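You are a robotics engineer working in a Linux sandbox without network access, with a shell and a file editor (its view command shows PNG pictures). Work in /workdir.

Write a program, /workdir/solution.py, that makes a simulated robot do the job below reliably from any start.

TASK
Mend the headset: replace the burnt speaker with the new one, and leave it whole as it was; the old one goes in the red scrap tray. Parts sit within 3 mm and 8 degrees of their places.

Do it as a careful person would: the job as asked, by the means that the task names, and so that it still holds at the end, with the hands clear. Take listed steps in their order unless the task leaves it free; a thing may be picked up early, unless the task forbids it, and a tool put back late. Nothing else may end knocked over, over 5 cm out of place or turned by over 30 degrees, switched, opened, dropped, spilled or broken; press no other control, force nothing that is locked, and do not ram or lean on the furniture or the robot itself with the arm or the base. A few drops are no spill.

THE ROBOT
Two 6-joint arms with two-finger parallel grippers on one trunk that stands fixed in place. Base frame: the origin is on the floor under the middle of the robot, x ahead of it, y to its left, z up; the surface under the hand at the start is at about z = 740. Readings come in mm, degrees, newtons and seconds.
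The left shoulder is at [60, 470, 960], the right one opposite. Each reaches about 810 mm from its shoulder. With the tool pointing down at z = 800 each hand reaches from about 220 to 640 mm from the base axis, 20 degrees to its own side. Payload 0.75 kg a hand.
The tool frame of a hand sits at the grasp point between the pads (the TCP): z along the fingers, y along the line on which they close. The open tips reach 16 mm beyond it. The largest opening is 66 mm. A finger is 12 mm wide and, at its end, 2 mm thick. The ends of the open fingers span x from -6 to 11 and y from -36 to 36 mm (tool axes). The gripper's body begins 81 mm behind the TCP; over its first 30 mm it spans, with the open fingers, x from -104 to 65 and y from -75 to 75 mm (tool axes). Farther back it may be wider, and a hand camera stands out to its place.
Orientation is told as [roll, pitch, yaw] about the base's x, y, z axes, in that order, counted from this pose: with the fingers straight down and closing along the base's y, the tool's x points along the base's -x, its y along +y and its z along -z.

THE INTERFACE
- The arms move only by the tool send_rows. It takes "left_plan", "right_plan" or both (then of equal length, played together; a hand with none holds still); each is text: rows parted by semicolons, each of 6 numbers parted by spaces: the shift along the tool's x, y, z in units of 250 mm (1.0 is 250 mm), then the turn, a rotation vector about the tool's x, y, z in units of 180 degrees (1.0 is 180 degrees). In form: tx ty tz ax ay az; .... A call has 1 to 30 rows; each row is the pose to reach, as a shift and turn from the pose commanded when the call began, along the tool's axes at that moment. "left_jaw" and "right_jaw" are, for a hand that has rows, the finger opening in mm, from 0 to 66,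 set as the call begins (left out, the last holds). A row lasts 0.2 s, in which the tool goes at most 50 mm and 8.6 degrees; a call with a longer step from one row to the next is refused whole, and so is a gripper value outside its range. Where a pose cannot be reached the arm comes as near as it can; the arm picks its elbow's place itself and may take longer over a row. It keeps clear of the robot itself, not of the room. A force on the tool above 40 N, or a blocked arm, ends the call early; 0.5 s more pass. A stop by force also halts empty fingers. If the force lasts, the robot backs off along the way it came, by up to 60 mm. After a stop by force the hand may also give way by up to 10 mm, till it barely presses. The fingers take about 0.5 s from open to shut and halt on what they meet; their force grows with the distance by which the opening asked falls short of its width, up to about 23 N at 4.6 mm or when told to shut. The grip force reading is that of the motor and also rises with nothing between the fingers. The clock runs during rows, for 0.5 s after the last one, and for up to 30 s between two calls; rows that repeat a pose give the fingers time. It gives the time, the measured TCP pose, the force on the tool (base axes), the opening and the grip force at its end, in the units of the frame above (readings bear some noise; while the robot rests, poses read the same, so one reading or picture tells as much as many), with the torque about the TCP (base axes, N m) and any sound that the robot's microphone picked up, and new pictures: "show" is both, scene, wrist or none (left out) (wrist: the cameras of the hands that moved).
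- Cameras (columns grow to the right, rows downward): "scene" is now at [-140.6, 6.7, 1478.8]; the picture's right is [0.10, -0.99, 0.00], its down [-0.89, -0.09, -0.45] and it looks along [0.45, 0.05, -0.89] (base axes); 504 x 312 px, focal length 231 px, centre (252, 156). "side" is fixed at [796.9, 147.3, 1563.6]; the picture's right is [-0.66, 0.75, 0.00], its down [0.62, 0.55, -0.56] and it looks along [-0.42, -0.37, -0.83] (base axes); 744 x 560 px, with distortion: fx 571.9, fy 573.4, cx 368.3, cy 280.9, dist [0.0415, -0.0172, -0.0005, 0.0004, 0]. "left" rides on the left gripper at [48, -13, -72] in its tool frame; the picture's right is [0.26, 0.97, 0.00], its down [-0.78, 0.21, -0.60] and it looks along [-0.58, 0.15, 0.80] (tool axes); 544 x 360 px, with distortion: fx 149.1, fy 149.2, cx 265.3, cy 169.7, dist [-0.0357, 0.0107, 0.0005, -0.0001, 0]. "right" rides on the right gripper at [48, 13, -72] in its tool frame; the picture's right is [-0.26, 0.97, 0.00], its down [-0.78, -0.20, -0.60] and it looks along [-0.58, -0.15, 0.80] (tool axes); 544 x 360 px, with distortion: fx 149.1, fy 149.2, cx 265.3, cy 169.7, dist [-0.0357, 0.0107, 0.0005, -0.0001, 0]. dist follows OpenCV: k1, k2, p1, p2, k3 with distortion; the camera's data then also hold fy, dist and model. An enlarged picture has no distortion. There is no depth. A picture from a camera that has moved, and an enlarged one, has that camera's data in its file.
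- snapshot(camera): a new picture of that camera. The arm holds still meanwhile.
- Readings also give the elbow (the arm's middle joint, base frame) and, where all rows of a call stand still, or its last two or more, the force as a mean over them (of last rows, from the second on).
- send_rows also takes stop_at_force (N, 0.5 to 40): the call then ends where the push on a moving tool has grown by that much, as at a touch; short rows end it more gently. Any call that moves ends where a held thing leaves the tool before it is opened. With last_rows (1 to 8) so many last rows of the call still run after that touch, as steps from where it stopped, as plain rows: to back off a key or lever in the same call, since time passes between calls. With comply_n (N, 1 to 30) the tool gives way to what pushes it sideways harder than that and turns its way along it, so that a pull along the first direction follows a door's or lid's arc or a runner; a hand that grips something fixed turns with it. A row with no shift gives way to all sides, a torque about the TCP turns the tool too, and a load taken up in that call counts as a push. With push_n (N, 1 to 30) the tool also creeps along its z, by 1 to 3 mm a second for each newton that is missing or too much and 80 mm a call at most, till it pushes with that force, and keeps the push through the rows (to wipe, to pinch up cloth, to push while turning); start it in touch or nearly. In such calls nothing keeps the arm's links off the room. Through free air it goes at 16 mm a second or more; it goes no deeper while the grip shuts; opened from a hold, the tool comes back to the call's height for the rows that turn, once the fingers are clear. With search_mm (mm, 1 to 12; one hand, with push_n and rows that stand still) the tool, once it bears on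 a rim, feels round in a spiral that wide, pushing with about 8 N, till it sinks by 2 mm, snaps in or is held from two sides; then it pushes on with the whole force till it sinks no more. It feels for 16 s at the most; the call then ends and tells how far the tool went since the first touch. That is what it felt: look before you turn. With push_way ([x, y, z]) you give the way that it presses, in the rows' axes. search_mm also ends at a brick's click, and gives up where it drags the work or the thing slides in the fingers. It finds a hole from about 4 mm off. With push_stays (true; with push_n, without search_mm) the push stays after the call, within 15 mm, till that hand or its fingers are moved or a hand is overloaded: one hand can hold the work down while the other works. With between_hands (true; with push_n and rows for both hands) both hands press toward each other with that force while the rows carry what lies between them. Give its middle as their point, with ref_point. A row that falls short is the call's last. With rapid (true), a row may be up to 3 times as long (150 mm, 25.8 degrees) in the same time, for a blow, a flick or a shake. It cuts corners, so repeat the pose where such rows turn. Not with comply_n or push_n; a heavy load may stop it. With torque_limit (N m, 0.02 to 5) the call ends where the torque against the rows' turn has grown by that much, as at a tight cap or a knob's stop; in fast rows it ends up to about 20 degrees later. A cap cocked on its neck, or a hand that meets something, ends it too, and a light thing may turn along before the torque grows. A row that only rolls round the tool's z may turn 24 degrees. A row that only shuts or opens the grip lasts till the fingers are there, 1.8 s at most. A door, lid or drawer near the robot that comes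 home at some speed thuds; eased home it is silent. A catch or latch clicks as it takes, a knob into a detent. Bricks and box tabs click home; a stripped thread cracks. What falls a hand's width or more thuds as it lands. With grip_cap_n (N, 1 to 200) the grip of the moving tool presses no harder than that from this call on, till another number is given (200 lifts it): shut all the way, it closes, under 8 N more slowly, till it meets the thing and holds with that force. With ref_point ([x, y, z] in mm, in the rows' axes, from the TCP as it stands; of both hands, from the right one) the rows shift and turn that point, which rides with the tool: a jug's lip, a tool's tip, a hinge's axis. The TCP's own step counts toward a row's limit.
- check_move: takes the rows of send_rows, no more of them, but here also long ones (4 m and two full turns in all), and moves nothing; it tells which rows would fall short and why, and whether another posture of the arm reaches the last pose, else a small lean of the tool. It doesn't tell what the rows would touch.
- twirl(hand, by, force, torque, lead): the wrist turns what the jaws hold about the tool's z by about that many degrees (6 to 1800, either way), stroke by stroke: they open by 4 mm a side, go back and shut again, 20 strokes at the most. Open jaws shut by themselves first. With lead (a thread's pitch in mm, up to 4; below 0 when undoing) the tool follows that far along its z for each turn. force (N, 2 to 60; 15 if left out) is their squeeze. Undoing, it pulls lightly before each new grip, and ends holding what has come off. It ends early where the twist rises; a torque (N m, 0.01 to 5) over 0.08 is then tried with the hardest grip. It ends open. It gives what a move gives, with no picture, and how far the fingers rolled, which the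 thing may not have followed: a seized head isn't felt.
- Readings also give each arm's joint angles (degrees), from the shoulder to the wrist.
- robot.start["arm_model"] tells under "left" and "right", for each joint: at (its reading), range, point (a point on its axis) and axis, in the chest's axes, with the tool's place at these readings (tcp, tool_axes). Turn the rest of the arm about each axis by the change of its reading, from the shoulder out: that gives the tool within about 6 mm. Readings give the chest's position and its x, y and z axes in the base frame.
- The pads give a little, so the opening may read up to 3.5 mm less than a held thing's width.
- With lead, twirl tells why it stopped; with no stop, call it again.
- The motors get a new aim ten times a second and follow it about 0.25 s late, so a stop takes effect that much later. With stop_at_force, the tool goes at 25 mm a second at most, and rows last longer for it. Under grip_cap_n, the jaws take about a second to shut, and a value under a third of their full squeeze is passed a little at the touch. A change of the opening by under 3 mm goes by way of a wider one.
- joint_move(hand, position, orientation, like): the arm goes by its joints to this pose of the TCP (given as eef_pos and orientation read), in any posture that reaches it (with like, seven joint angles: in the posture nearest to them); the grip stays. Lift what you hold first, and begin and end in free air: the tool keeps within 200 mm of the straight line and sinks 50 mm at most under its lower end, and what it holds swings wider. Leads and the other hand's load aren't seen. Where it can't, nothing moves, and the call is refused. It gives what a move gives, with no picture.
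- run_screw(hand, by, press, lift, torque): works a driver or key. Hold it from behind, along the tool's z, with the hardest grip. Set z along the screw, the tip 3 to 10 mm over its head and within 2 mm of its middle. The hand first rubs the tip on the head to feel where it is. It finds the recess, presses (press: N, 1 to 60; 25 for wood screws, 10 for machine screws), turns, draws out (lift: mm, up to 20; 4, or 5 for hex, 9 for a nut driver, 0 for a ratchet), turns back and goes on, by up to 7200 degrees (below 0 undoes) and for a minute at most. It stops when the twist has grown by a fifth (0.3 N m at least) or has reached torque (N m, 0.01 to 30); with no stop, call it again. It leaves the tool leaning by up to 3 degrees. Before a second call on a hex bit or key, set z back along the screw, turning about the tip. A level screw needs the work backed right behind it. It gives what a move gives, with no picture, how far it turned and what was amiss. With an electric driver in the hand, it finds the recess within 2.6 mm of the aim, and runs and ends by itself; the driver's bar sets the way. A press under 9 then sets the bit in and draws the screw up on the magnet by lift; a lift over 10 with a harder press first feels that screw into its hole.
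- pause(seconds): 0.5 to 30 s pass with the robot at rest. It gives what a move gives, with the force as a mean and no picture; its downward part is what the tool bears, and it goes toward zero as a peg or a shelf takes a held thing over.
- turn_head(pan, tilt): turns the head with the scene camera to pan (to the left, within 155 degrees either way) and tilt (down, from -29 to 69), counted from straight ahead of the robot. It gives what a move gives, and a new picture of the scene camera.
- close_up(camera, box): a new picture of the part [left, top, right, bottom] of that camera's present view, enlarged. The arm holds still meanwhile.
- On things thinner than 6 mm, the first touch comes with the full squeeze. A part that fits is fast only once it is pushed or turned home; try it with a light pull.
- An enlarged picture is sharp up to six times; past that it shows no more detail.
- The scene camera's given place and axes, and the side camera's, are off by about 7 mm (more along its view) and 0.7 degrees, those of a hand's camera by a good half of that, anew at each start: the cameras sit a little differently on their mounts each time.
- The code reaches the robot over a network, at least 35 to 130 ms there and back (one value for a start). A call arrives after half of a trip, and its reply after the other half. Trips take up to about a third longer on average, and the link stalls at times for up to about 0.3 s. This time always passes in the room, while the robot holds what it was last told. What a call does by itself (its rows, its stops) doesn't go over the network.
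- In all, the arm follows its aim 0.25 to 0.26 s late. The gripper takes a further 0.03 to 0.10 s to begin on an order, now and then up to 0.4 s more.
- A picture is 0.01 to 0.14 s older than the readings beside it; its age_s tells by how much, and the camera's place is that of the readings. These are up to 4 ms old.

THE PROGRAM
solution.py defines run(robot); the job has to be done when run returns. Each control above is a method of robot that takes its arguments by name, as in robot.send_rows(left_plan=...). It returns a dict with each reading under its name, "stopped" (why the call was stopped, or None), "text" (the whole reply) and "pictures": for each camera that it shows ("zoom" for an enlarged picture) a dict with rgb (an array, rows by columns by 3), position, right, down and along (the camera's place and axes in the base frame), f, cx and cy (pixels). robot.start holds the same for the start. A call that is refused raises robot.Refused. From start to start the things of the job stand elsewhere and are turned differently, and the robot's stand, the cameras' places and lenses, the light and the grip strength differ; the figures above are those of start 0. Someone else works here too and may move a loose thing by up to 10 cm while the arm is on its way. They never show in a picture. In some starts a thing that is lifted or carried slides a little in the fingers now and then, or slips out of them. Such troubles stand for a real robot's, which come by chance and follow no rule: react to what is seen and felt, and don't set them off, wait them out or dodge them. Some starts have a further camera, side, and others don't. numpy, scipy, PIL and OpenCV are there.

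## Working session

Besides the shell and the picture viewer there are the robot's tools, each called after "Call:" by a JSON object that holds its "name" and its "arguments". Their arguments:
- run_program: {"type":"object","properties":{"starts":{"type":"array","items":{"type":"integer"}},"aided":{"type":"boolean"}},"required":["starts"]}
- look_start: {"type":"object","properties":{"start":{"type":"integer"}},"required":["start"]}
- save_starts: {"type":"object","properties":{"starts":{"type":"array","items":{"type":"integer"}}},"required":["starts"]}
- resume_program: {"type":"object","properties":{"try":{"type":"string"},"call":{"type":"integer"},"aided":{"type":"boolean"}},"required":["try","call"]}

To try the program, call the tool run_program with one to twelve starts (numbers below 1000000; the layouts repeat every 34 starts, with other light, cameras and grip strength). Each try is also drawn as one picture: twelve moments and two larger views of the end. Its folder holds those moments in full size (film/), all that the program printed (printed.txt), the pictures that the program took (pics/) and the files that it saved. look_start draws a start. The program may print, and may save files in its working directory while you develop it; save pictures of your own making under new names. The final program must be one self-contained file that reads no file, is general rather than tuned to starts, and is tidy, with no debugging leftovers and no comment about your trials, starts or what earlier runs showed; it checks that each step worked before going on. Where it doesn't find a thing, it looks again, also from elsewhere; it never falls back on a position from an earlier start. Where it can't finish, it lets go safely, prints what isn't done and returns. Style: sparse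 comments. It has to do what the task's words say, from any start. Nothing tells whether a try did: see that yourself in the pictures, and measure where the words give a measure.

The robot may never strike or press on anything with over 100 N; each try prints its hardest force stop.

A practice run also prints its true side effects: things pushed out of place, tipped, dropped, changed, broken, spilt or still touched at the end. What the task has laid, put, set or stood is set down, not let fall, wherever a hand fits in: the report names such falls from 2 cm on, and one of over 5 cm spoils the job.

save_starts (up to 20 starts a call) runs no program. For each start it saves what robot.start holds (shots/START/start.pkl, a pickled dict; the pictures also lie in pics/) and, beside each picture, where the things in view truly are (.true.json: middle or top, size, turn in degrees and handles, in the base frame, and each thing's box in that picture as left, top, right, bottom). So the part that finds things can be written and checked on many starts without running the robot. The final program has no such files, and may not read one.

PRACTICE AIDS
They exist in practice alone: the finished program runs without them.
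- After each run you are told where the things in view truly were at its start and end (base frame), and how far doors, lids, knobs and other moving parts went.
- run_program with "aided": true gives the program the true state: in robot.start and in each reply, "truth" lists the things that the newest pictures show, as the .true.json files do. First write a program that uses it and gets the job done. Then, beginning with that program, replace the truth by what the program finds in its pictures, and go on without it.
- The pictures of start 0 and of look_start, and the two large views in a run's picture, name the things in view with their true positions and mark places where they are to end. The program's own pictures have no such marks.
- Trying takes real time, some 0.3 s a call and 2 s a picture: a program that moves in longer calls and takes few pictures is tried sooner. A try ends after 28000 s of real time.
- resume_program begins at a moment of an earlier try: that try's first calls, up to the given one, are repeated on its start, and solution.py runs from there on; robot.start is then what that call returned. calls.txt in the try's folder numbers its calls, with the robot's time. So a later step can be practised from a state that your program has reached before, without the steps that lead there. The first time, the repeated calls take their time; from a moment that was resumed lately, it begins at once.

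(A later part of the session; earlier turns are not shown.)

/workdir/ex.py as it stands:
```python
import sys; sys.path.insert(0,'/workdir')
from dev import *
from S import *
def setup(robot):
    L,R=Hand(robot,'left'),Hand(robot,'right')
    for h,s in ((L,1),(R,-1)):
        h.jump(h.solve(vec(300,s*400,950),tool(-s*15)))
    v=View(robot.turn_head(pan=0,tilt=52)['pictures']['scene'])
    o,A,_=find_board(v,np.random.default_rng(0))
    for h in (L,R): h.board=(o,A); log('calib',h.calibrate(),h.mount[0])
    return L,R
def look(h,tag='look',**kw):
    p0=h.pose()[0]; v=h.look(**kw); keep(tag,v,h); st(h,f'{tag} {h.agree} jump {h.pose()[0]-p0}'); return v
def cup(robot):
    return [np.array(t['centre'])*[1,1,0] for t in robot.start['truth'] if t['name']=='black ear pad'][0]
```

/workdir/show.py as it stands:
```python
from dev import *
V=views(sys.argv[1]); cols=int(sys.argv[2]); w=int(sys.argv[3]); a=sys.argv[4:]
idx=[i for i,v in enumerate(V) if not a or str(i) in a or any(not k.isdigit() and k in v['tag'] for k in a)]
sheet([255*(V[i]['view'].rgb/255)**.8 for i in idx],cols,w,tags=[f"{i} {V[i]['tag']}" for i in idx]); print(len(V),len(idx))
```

Call:
{"name": "resume_program", "arguments": {"try": "runs/009_start2", "call": 52, "aided": true}}

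```text
start 2: the program ran to its end; ended at 100 s after 53 calls; force stops 0; side effects: none; picture: runs/010_start2/film.png
truly, at the start (base frame, mm): new speaker middle [324.0, -85.0, 758.0], turned -99.0 degrees; red dust screen middle [423.0, 20.0, 777.0], turned -90.0 degrees; black ear pad middle [423.0, 20.0, 780.0], turned -90.0 degrees; scrap top [312.0, -232.0, 755.0], turned -158.0 degrees; red scrap tray middle [312.0, -232.0, 760.0], turned -158.0 degrees; black headset middle [482.0, -49.0, 772.0], turned -90.0 degrees; blue project board middle [452.0, 2.0, 765.0], turned -90.0 degrees
truly, at the end (base frame, mm): new speaker middle [324.0, -85.0, 758.0], turned -99.0 degrees; orange gasket middle [423.0, 21.0, 776.0], turned -90.0 degrees; blue speaker plate middle [423.0, 21.0, 775.0], turned -90.0 degrees; white pin middle [446.0, -3.0, 771.0], turned -90.0 degrees; white pin middle [446.0, 44.0, 772.0], turned -90.0 degrees; white pin middle [400.0, 44.0, 772.0], turned -90.0 degrees; white pin middle [400.0, -3.0, 771.0], turned -90.0 degrees; red dust screen middle [364.0, 206.0, 755.0], turned -92.0 degrees; black ear pad middle [462.0, 210.0, 764.0], turned -89.0 degrees; burnt speaker middle [423.0, 21.0, 770.0], turned -90.0 degrees; scrap top [312.0, -232.0, 755.0], turned -158.0 degrees; blue project board middle [452.0, 2.0, 765.0], turned -90.0 degrees; black headset middle [482.0, -49.0, 773.0], turned -90.0 degrees; red scrap tray middle [312.0, -232.0, 760.0], turned -158.0 degrees; headset leaflet middle [782.0, -58.0, 873.0], turned -85.0 degrees; green t-shirt middle [619.0, -472.0, 773.0]
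```

```bash
cd /workdir; r=$(ls -d runs/* | tail -1); echo $r; cat $r/dev.txt | sed 's/np.int64//'; python3 show.py $r 3 544 z
```

```text
runs/010_start2
52.9 l look (196, (239)) jump [-0.08  1.28  0.54] p [ 11.13 167.42 825.97] z [  0.08   0.04 -57.3 ] off [ 0.31  1.99 -0.03 -0.16  0.11  0.34] F [3.5, -3.4, -1.0] gap 16.0 14.0  
55.6 l look (150, (165)) jump [-0.01  0.18 -0.65] p [ 11.74 167.14 776.48] z [  0.21  -0.09 -57.3 ] off [-0.14  0.14  0.27 -0.14  0.02  0.12] F [-0.1, -0.3, 1.1] gap 16.0 14.5  
58.0 l look (136, (149)) jump [-0.01  0.02 -0.01] p [ 10.75 167.68 765.73] z [ -0.21   0.21 -57.3 ] off [-0.18 -0.03  0.54 -0.17  0.47 -0.15] F [-5.4, 4.4, 9.5] gap 15.9 14.7  
62.4 l look (183, (223)) jump [ 0.13 -0.02  0.55] p [ 10.85 165.5  818.74] z [  0.13  -0.04 -57.3 ] off [ 0.03  2.1   0.75 -0.18 -0.25 -0.04] F [0.5, 0.4, -1.8] gap 31.6 0.0  
   T black ear pad [ 39. 190. 764.] [88.0, 88.0, 26.0] yaw -89.0 tilt 0 [751.0, 777.0]
65.0 l look (191, (239)) jump [-0.76 -0.8  -0.08] p [ -1.95  20.44 827.12] z [ -0.13   0.13 -57.3 ] off [ 0.    0.13  1.42 -0.11 -0.58 -0.05] F [-4.8, 4.6, 0.3] gap 65.9 0.2  
66.6 l look (182, (231)) jump [ 0.22 -0.04 -0.35] p [ -0.61   0.59 799.11] z [ -0.2    0.18 -57.3 ] off [ 0.02  0.15  1.39 -0.1  -0.36 -0.16] F [-3.6, 5.3, 0.6] gap 65.9 0.1  
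69.9 l look (114, (148)) jump [ 0.02  0.26 -0.33] p [ -0.14   2.56 786.86] z [ -0.37   0.31 -57.3 ] off [ 0.15  2.13  0.66 -0.08 -0.09 -0.3 ] F [1.0, -0.1, -2.2] gap 65.9 0.0  
74.2 l look (112, (145)) jump [ 0.03 -0.29  0.26] p [ -0.6   -0.19 789.68] z [ -0.15   0.06 -57.3 ] off [ 0.21  2.11  1.14 -0.08 -0.24 -0.32] F [0.4, -1.1, -1.3] gap 65.9 0.0  
CHECKPOINT a 74.2
76.4 l look (101, (135)) jump [ 0.    0.   -0.03] p [  1.52  -1.09 774.62] z [ -0.11  -0.15 -57.3 ] off [ 0.1   0.69 -0.11  0.19  0.43 -0.01] F [-0.7, 1.2, 1.5] gap 65.9 0.0  
79.0 l gripped (87, (117)) jump [0.18 0.2  0.18] p [  2.9   -0.73 773.67] z [  0.23  -0.14 -57.3 ] off [ 0.11  0.71  0.07 -0.11  0.    0.09] F [-0.8, 2.4, 1.8] gap 54.0 10.5  
80.6 l lift (92, (121)) jump [ 0.1  -0.09  0.06] p [  2.07   0.18 775.74] z [  0.27  -0.25 -57.3 ] off [-0.34  2.16  0.41 -0.15 -1.19  0.51] F [10.0, -11.4, -4.1] gap 54.0 10.7  heard: pop
   T red dust screen [ -1.   2. 781.] [55.0, 55.0, 7.0] yaw -91.0 tilt 1 [777.0, 785.0]
82.7 l lift (103, (132)) jump [0.02 0.   0.08] p [ -0.1   -0.25 782.87] z [ -0.06   0.12 -57.3 ] off [-0.15  2.38  0.82 -0.14 -0.26  0.43] F [1.1, -1.6, -1.9] gap 54.0 10.5  
   T red dust screen [ -3.   1. 788.] [55.0, 55.0, 7.0] yaw -92.0 tilt 2 [783.0, 792.0]
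85.1 l lift (114, (141)) jump [-0.03 -0.02 -0.05] p [ -0.66  -0.12 798.5 ] z [ -0.21   0.19 -57.3 ] off [ 0.15  2.44  0.74 -0.07 -0.12 -0.08] F [0.0, -0.3, -2.1] gap 54.0 9.9  
   T red dust screen [ -3.   1. 803.] [55.0, 55.0, 7.0] yaw -92.0 tilt 2 [799.0, 808.0]
88.2 l look (157, (171)) jump [-0.39  1.59  0.17] p [-56.98 187.18 801.99] z [  0.57  -0.42 -57.3 ] off [ 0.3   2.34 -0.8  -0.16  0.41  0.66] F [2.8, -3.0, -1.9] gap 54.0 10.7  
90.7 l look (109, (124)) jump [-0.1  -0.04 -1.09] p [-61.05 191.69 759.58] z [ -0.02   0.07 -57.3 ] off [ 0.16  0.25 -0.09 -0.12  0.2   0.55] F [0.7, -0.7, 1.2] gap 54.0 10.2  
92.8 l look (107, (124)) jump [ 0.07 -0.1   0.06] p [-56.64 186.91 752.67] z [  0.48  -0.32 -57.3 ] off [-0.15  0.25  0.52 -0.2   0.37  0.33] F [-1.0, 2.1, 1.0] gap 54.0 10.7  
97.0 l look (174, (191)) jump [-0.15  0.1   0.98] p [-55.95 188.95 806.42] z [  0.42  -0.29 -57.3 ] off [-0.07  1.94  0.39  0.09  0.22 -0.25] F [-0.3, 0.0, -1.5] gap 66.0 0.0  
   T red dust screen [-59. 186. 755.] [55.0, 55.0, 7.0] yaw -92.0 tilt 0 [751.0, 758.0]
100.1 l look (172, (222)) jump [-0.31 -1.32 -0.94] p [ -0.86  -1.43 795.41] z [ -0.08   0.34 -57.3 ] off [-0.14  0.78  0.35  0.09  0.06  0.33] F [0.3, -0.3, 0.9] gap 66.0 0.2  
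CHECKPOINT b 100.1
25 7
```

View /workdir/pics/m1.png

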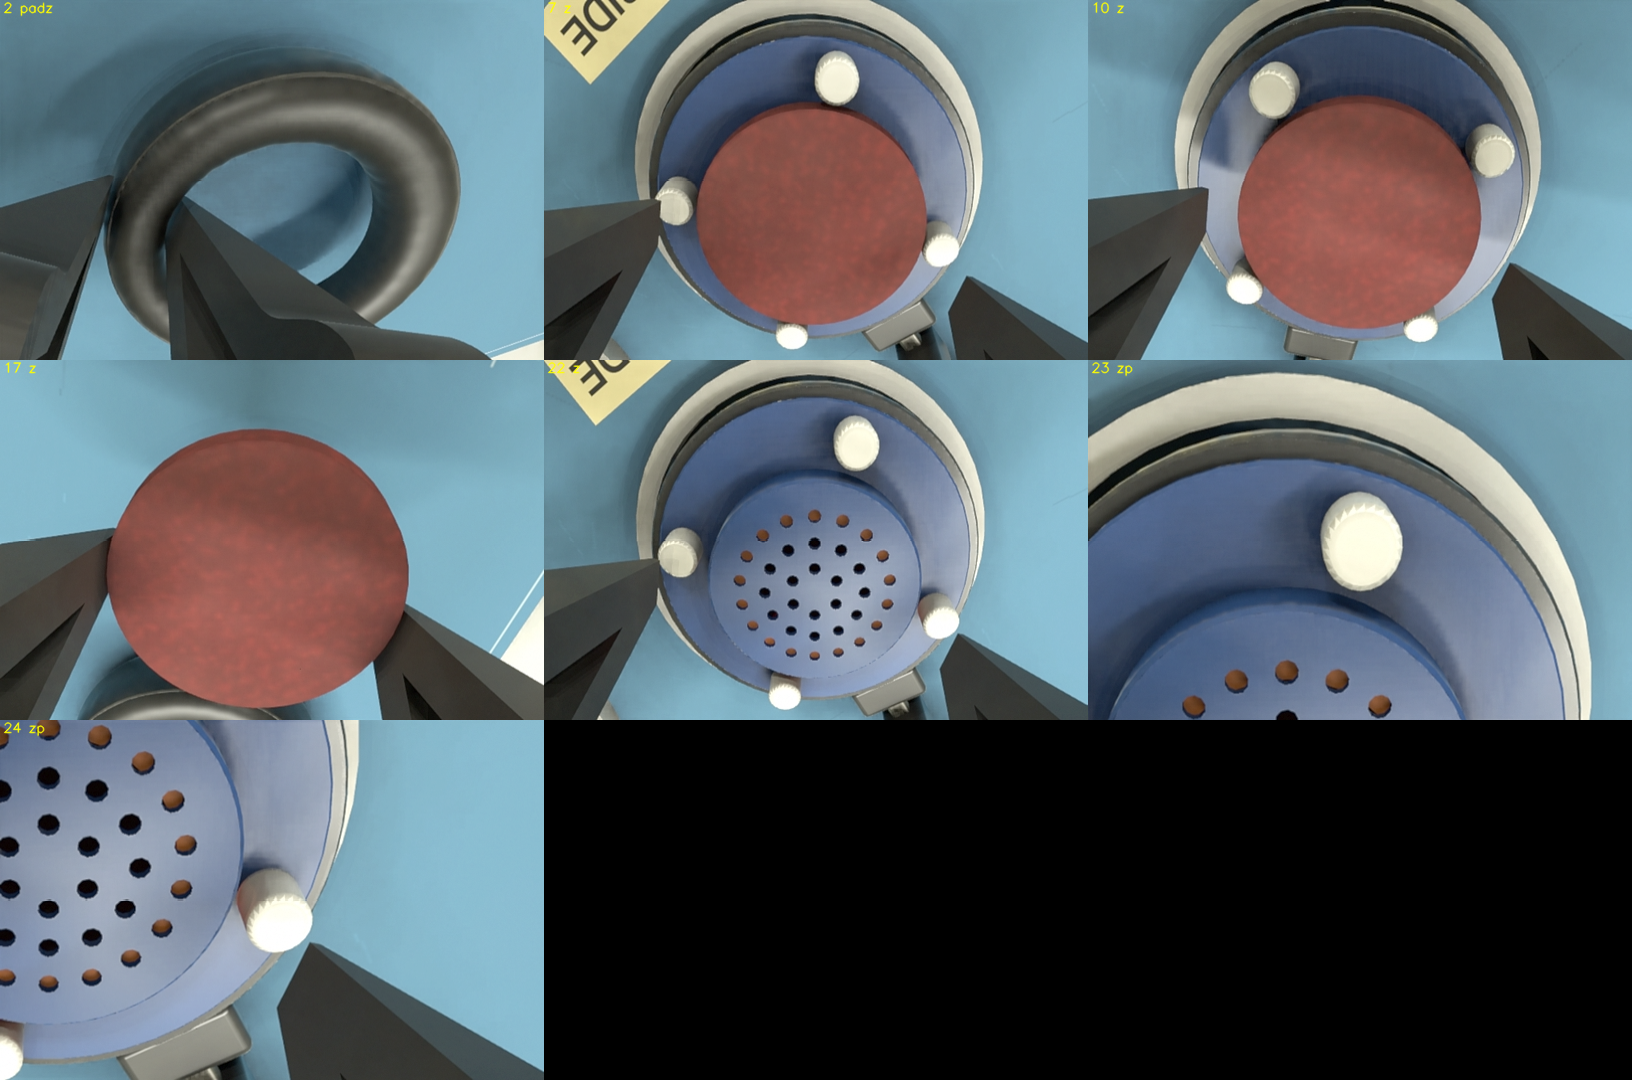

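```bash
cd /workdir; ls; wc -l src/*.py dev.py ex.py solution.py
```

```text
__pycache__
an1.py
an2.py
an3.py
an4.py
an5.py
an6.py
an7.py
cam.py
dev.py
ex.py
kin.py
lib0.py
mont.py
mounts008.pkl
pics
runs
shots
show.py
showlog.py
solution.py
src
start0
t1.py
tools_list.py
views008.pkl
vis.py
  204 src/a_base.py
   92 src/b_board.py
  261 src/c_hand.py
   49 dev.py
   15 ex.py
   29 solution.py
  650 total
```

```bash
cd /workdir; cat src/a_base.py src/b_board.py
```

```text
"""Mend a headset: open the dead cup, swap its speaker and build the cup up again.

All places are in the board's frame (mm): the origin lies under the middle of the dead cup, x points to the
headband and z is the height over the floor. The hand cameras tell where the fingers truly are in that frame.
"""
import copy

import cv2
import numpy as np
from scipy.ndimage import gaussian_filter1d
from scipy.spatial.transform import Rotation

UP = np.array([0., 0., 1.])
DOWN = np.diag([-1., 1., -1.])
BOARD_Z = 751.
TABLE_Z = 740.


class Trouble(Exception):
    pass


# ---------------------------------------------------------------- geometry

def vec(*v):
    return np.array(v, float)


def norm(v):
    return float(np.linalg.norm(v))


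def unit(v):
    return v / (np.linalg.norm(v, axis=-1, keepdims=True) + 1e-12)


def rot(degrees):
    return cv2.Rodrigues(np.radians(np.asarray(degrees, float)))[0]


def rotvec(R):
    return Rotation.from_matrix(R).as_rotvec(degrees=True)


def heading(angle):
    return vec(np.cos(np.radians(angle)), np.sin(np.radians(angle)), 0)


def bearing(v):
    return float(np.degrees(np.arctan2(v[1], v[0])))


def wrap(angle, period=360.):
    return (angle + period / 2) % period - period / 2


def angle_between(a, b):
    return float(np.degrees(np.arctan2(norm(np.cross(a, b)), a @ b)))


def swing(a, b):
    """The least rotation that takes direction a to direction b."""
    return rot(unit(np.cross(a, b)) * angle_between(a, b))


def tool(yaw, lean=0.):
    """Fingers down, the camera looking toward yaw, the tips leaning that way by lean."""
    return rot([0, 0, yaw]) @ rot([0, -lean, 0]) @ DOWN


def orthonormal(M):
    u, _, v = np.linalg.svd(np.asarray(M, float))
    return u @ v


def jacobian(fun, x, step=1e-3):
    r = fun(x)
    return r, np.stack([(fun(x + d) - r) / step for d in np.eye(len(x)) * step], -1)


def robust_fit(fun, x, mean, info, scale, sigma=1., rounds=5):
    """Gauss-Newton with Cauchy weights and a Gaussian prior; gives the estimate and its information."""
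    for _ in range(rounds):
        r, J = jacobian(fun, x)
        w = 1 / (1 + (r / scale) ** 2) / sigma ** 2
        H = J.T * w @ J + info
        x = x - np.linalg.solve(H, J.T * w @ r + info @ (x - mean))
    return x, H


# ---------------------------------------------------------------- pictures

class View:
    """A picture with its camera; p and R place the camera in whatever frame is in use."""

    def __init__(self, pic):
        self.rgb = np.asarray(pic['rgb'])[..., :3].astype(np.float32)
        self.size = vec(self.rgb.shape[1], self.rgb.shape[0])
        self.f = vec(pic['f'], pic.get('fy', pic['f']))
        self.c = vec(pic['cx'], pic['cy'])
        self.dist = np.array(pic.get('dist', np.zeros(5)), float)
        self.p = np.array(pic['position'], float)
        self.R = orthonormal(np.transpose([pic['right'], pic['down'], pic['along']]))
        self.free = np.ones(self.rgb.shape[:2], np.float32)

    def at(self, p, R):
        other = copy.copy(self)
        other.p, other.R = p, R
        return other

    def pixel(self, c):
        depth = np.maximum(c[..., 2], np.hypot(c[..., 0], c[..., 1]) / 3 + 1e-6)
        x, y = c[..., 0] / depth, c[..., 1] / depth
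        k1, k2, p1, p2, k3 = self.dist
        r = x * x + y * y
        g = 1 + r * (k1 + r * (k2 + r * k3))
        u = x * g + 2 * p1 * x * y + p2 * (r + 2 * x * x)
        v = y * g + p1 * (r + 2 * y * y) + 2 * p2 * x * y
        return np.stack([u, v], -1) * self.f + self.c

    def project(self, P):
        return self.pixel((P - self.p) @ self.R)

    def rays(self, uv):
        K = np.array([[self.f[0], 0, self.c[0]], [0, self.f[1], self.c[1]], [0, 0, 1]])
        xy = cv2.undistortPoints(np.array(uv, float).reshape(-1, 1, 2), K, self.dist).reshape(-1, 2)
        return unit(np.c_[xy, np.ones(len(xy))] @ self.R.T)

    def on_plane(self, uv, z):
        d = self.rays(uv)
        return self.p + d * ((z - self.p[2]) / d[:, 2])[:, None]

    def shows(self, uv):
        return (sample(self.free, uv) > .99) & (uv > 3).all(-1) & (uv < self.size - 4).all(-1)

    def cover(self, points, margin=2):
        """Mark the outline of these points as hidden."""
        hull = cv2.convexHull(self.project(points).round().astype(np.int32))
        cv2.fillConvexPoly(self.free, hull, 0)
        cv2.polylines(self.free, [hull], True, 0, 2 * margin + 1)

    def normals(self, edges):
        uv = self.project(edges[:, 0])
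        along = self.project(edges[:, 0] + .1 * edges[:, 1]) - uv
        out = self.project(edges[:, 0] + .1 * edges[:, 2]) - uv
        n = unit(np.c_[along[:, 1], -along[:, 0]])
        return uv, n * np.where((n * out).sum(1) < 0, -1, 1)[:, None]


def sample(image, uv):
    xy = np.asarray(uv, np.float32).reshape(-1, 2)
    rows = -(-len(xy) // 4096)
    grid = np.resize(xy, (rows, min(len(xy), 4096), 2))
    out = cv2.remap(image, grid, None, cv2.INTER_LINEAR, borderMode=cv2.BORDER_REPLICATE)
    return out.reshape((-1,) + image.shape[2:])[:len(xy)].reshape(np.shape(uv)[:-1] + image.shape[2:])


def find_steps(image, uv, n, span, blur=1.):
    """Where the image drops most along each normal, and by how much."""
    t = np.arange(-span - 3 * blur, span + 3 * blur + .01, .5)
    across = np.c_[-n[:, 1], n[:, 0]]
    line = uv[:, None] + n[:, None] * t[None, :, None]
    profile = sum(sample(image, line + k * across[:, None]) for k in (-1, 0, 1)) / 3
    drop = -gaussian_filter1d(profile, 2 * blur, axis=1, order=1, mode='nearest') * 5 * blur
    peak = np.zeros_like(drop)
    peak[:, 1:-1] = drop[:, 1:-1] * ((drop[:, 1:-1] >= drop[:, :-2]) & (drop[:, 1:-1] > drop[:, 2:]))
    peak = peak.clip(0) * (abs(t) <= span)
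    k = (peak * np.exp(-.5 * (t / span) ** 2)).argmax(1).clip(1, len(t) - 2)
    i = np.arange(len(k))
    a, b, c = drop[i, k - 1], drop[i, k], drop[i, k + 1]
    shift = t[k] + (.25 * (a - c) / np.minimum(a - 2 * b + c, -1e-6)).clip(-.5, .5)
    return uv + n * shift[:, None], peak[i, k]


# Edges are arrays [point, direction along, direction out of the side where the image is higher].

def segment(a, b, out, count):
    a, b = vec(*a), vec(*b)
    t = (np.arange(count)[:, None] + .5) / count
    return np.stack(np.broadcast_arrays(a + (b - a) * t, unit(b - a), vec(*out)), 1)


def rectangle(middle, size, yaw, counts, sign=1):
    R, parts = rot([0, 0, yaw]), []
    for k, count in enumerate(counts):
        out, along = R[:, k], R[:, 1 - k] * (size[1 - k] / 2 - 2)
        for s in (-1, 1):
            mid = vec(*middle) + s * out * size[k] / 2
            parts.append(segment(mid - along, mid + along, sign * s * out, count))
    return np.concatenate(parts)


def circle(middle, radius, count, sign=1):
    a = np.arange(count) * 2 * np.pi / count
    u = np.c_[np.cos(a), np.sin(a), 0 * a]
    return np.stack([u * radius + middle, np.cross(UP, u), sign * u], 1)


def blueness(rgb):
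    return rgb[..., 2] - rgb[..., 0]


def is_board(rgb):
    return (blueness(rgb) > .2 * rgb[..., 2]) & (rgb[..., 2] > 40) & (rgb[..., 1] > rgb[..., 0])


# ---------------------------------------------------------------- the board

BOARD_MIDDLE = vec(29, -18, BOARD_Z)
BOARD_SIZE = vec(290, 600)
LABEL = vec(-65.94, -1.29, BOARD_Z + .2)
RACK = vec(134.4, 116.3, 763.3)
OTHER_CUP = vec(0, -138, 0)
BLUE_EDGES = np.concatenate([rectangle(BOARD_MIDDLE, BOARD_SIZE, 0, (100, 50)),
                             rectangle(LABEL, (17.5, 63), 1.92, (20, 6), -1)])
WHITE_EDGES = rectangle(RACK, (22.6, 143.6), 0, (40, 4))


def match_board(view, span):
    """Pair the board's edges with the picture: their points, where they were seen, and the normals."""
    found = []
    for edges, image in ((BLUE_EDGES, blueness(view.rgb)), (WHITE_EDGES, view.rgb[..., 0].copy())):
        uv, n = view.normals(edges)
        seen, drop = find_steps(image, uv, n, span)
        inside, outside = sample(view.rgb, seen - 3 * n), sample(view.rgb, seen + 3 * n)
        ok = (drop > 12) & view.shows(uv) & view.shows(seen)
        if edges is BLUE_EDGES:
            ok &= is_board(inside) & (blueness(outside) < .5 * blueness(inside))
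        else:
            ok &= (inside[:, 0] > 80) & (inside[:, 2] < 1.15 * inside[:, 0])
        found.append((edges[ok, 0], seen[ok], n[ok]))
    return [np.concatenate(part) for part in zip(*found)]


def fit_board(place, x, mean, info, spans):
    """Fit x so that the view place(x) shows the board; gives x, its information and how many edges agree."""
    for span in spans:
        P, seen, n = match_board(place(x), span)
        if len(P) < 12:
            return mean, info, 0

        def miss(y):
            return ((place(y).project(P) - seen) * n).sum(1)
        x, H = robust_fit(miss, x, mean, info, span / 5, max(.8, span / 3), 4)
    return x, H, int((abs(miss(x)) < .6).sum())


def search_board(place, mean, cov, rng, tries=1500):
    """Like fit_board, from a poor guess."""
    view = place(mean)
    image = cv2.GaussianBlur(is_board(view.rgb).astype(np.float32), (0, 0), 3)
    edges = BLUE_EDGES[::2]
    uv, n = view.normals(edges)
    keep = view.shows(uv)
    if keep.sum() < 6:
        return mean, np.linalg.inv(cov), 0
    P, n = edges[keep, 0], n[keep]
    _, J = jacobian(lambda y: place(y).project(P), mean)
    steps = rng.multivariate_normal(0 * mean, cov, tries)
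    steps[0] = 0
    uv = uv[keep] + np.einsum('pij,tj->tpi', J, steps)
    score = ((sample(image, uv - 5 * n) - sample(image, uv + 5 * n)) * view.shows(uv)).sum(1)
    fits = [fit_board(place, mean + steps[k], mean, np.linalg.inv(cov), (14, 9, 5, 3, 2))
            for k in np.argsort(-score)[:5]]
    return max(fits, key=lambda fit: fit[2])


def overhead(view, middle, half, z, scale=1.):
    """The plane at height z as seen from above, where it is seen, and the place of each of its pixels."""
    xs, ys = (np.arange(-h, h, 1 / scale) + m for h, m in zip(half, middle))
    P = np.stack(np.broadcast_arrays(xs[:, None], ys[None], z), -1)
    uv = view.project(P)
    return sample(view.rgb, uv), view.shows(uv), P


def find_board(view, rng):
    """The board's frame in the robot's (origin, axes) from a head picture, or None."""
    rgb, seen, P = overhead(view, (450, 0), (450, 700), BOARD_Z, .5)
    blue = cv2.morphologyEx((is_board(rgb) & seen).astype(np.uint8), cv2.MORPH_OPEN, np.ones((3, 3)))
    count, labels, stats, _ = cv2.connectedComponentsWithStats(blue)
    best = None
    for k in 1 + np.argsort(-stats[1:, cv2.CC_STAT_AREA])[:2]:
        middle, size, yaw = cv2.minAreaRect(P[labels == k][:, :2].astype(np.float32))
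        if max(size) < .6 * BOARD_SIZE[1]:
            continue
        for turn in (0, 180):
            R0 = rot([0, 0, yaw + turn + 90 * (size[0] > size[1])])
            p0 = vec(*middle, BOARD_Z) - R0 @ BOARD_MIDDLE

            def place(x):
                R = rot([0, 0, x[2]]) @ R0
                return view.at(R.T @ (view.p + x[3:6] - p0 - vec(x[0], x[1], 0)), R.T @ rot(x[6:]) @ view.R)
            x, _, agree = search_board(place, np.zeros(9), np.diag(vec(15, 15, 2, 5, 5, 5, .5, .5, .5) ** 2), rng)
            if agree > 120 and (best is None or agree > best[0]):
                best = agree, p0 + vec(x[0], x[1], 0), rot([0, 0, x[2]]) @ R0, place(x)
    return best and best[1:]
```

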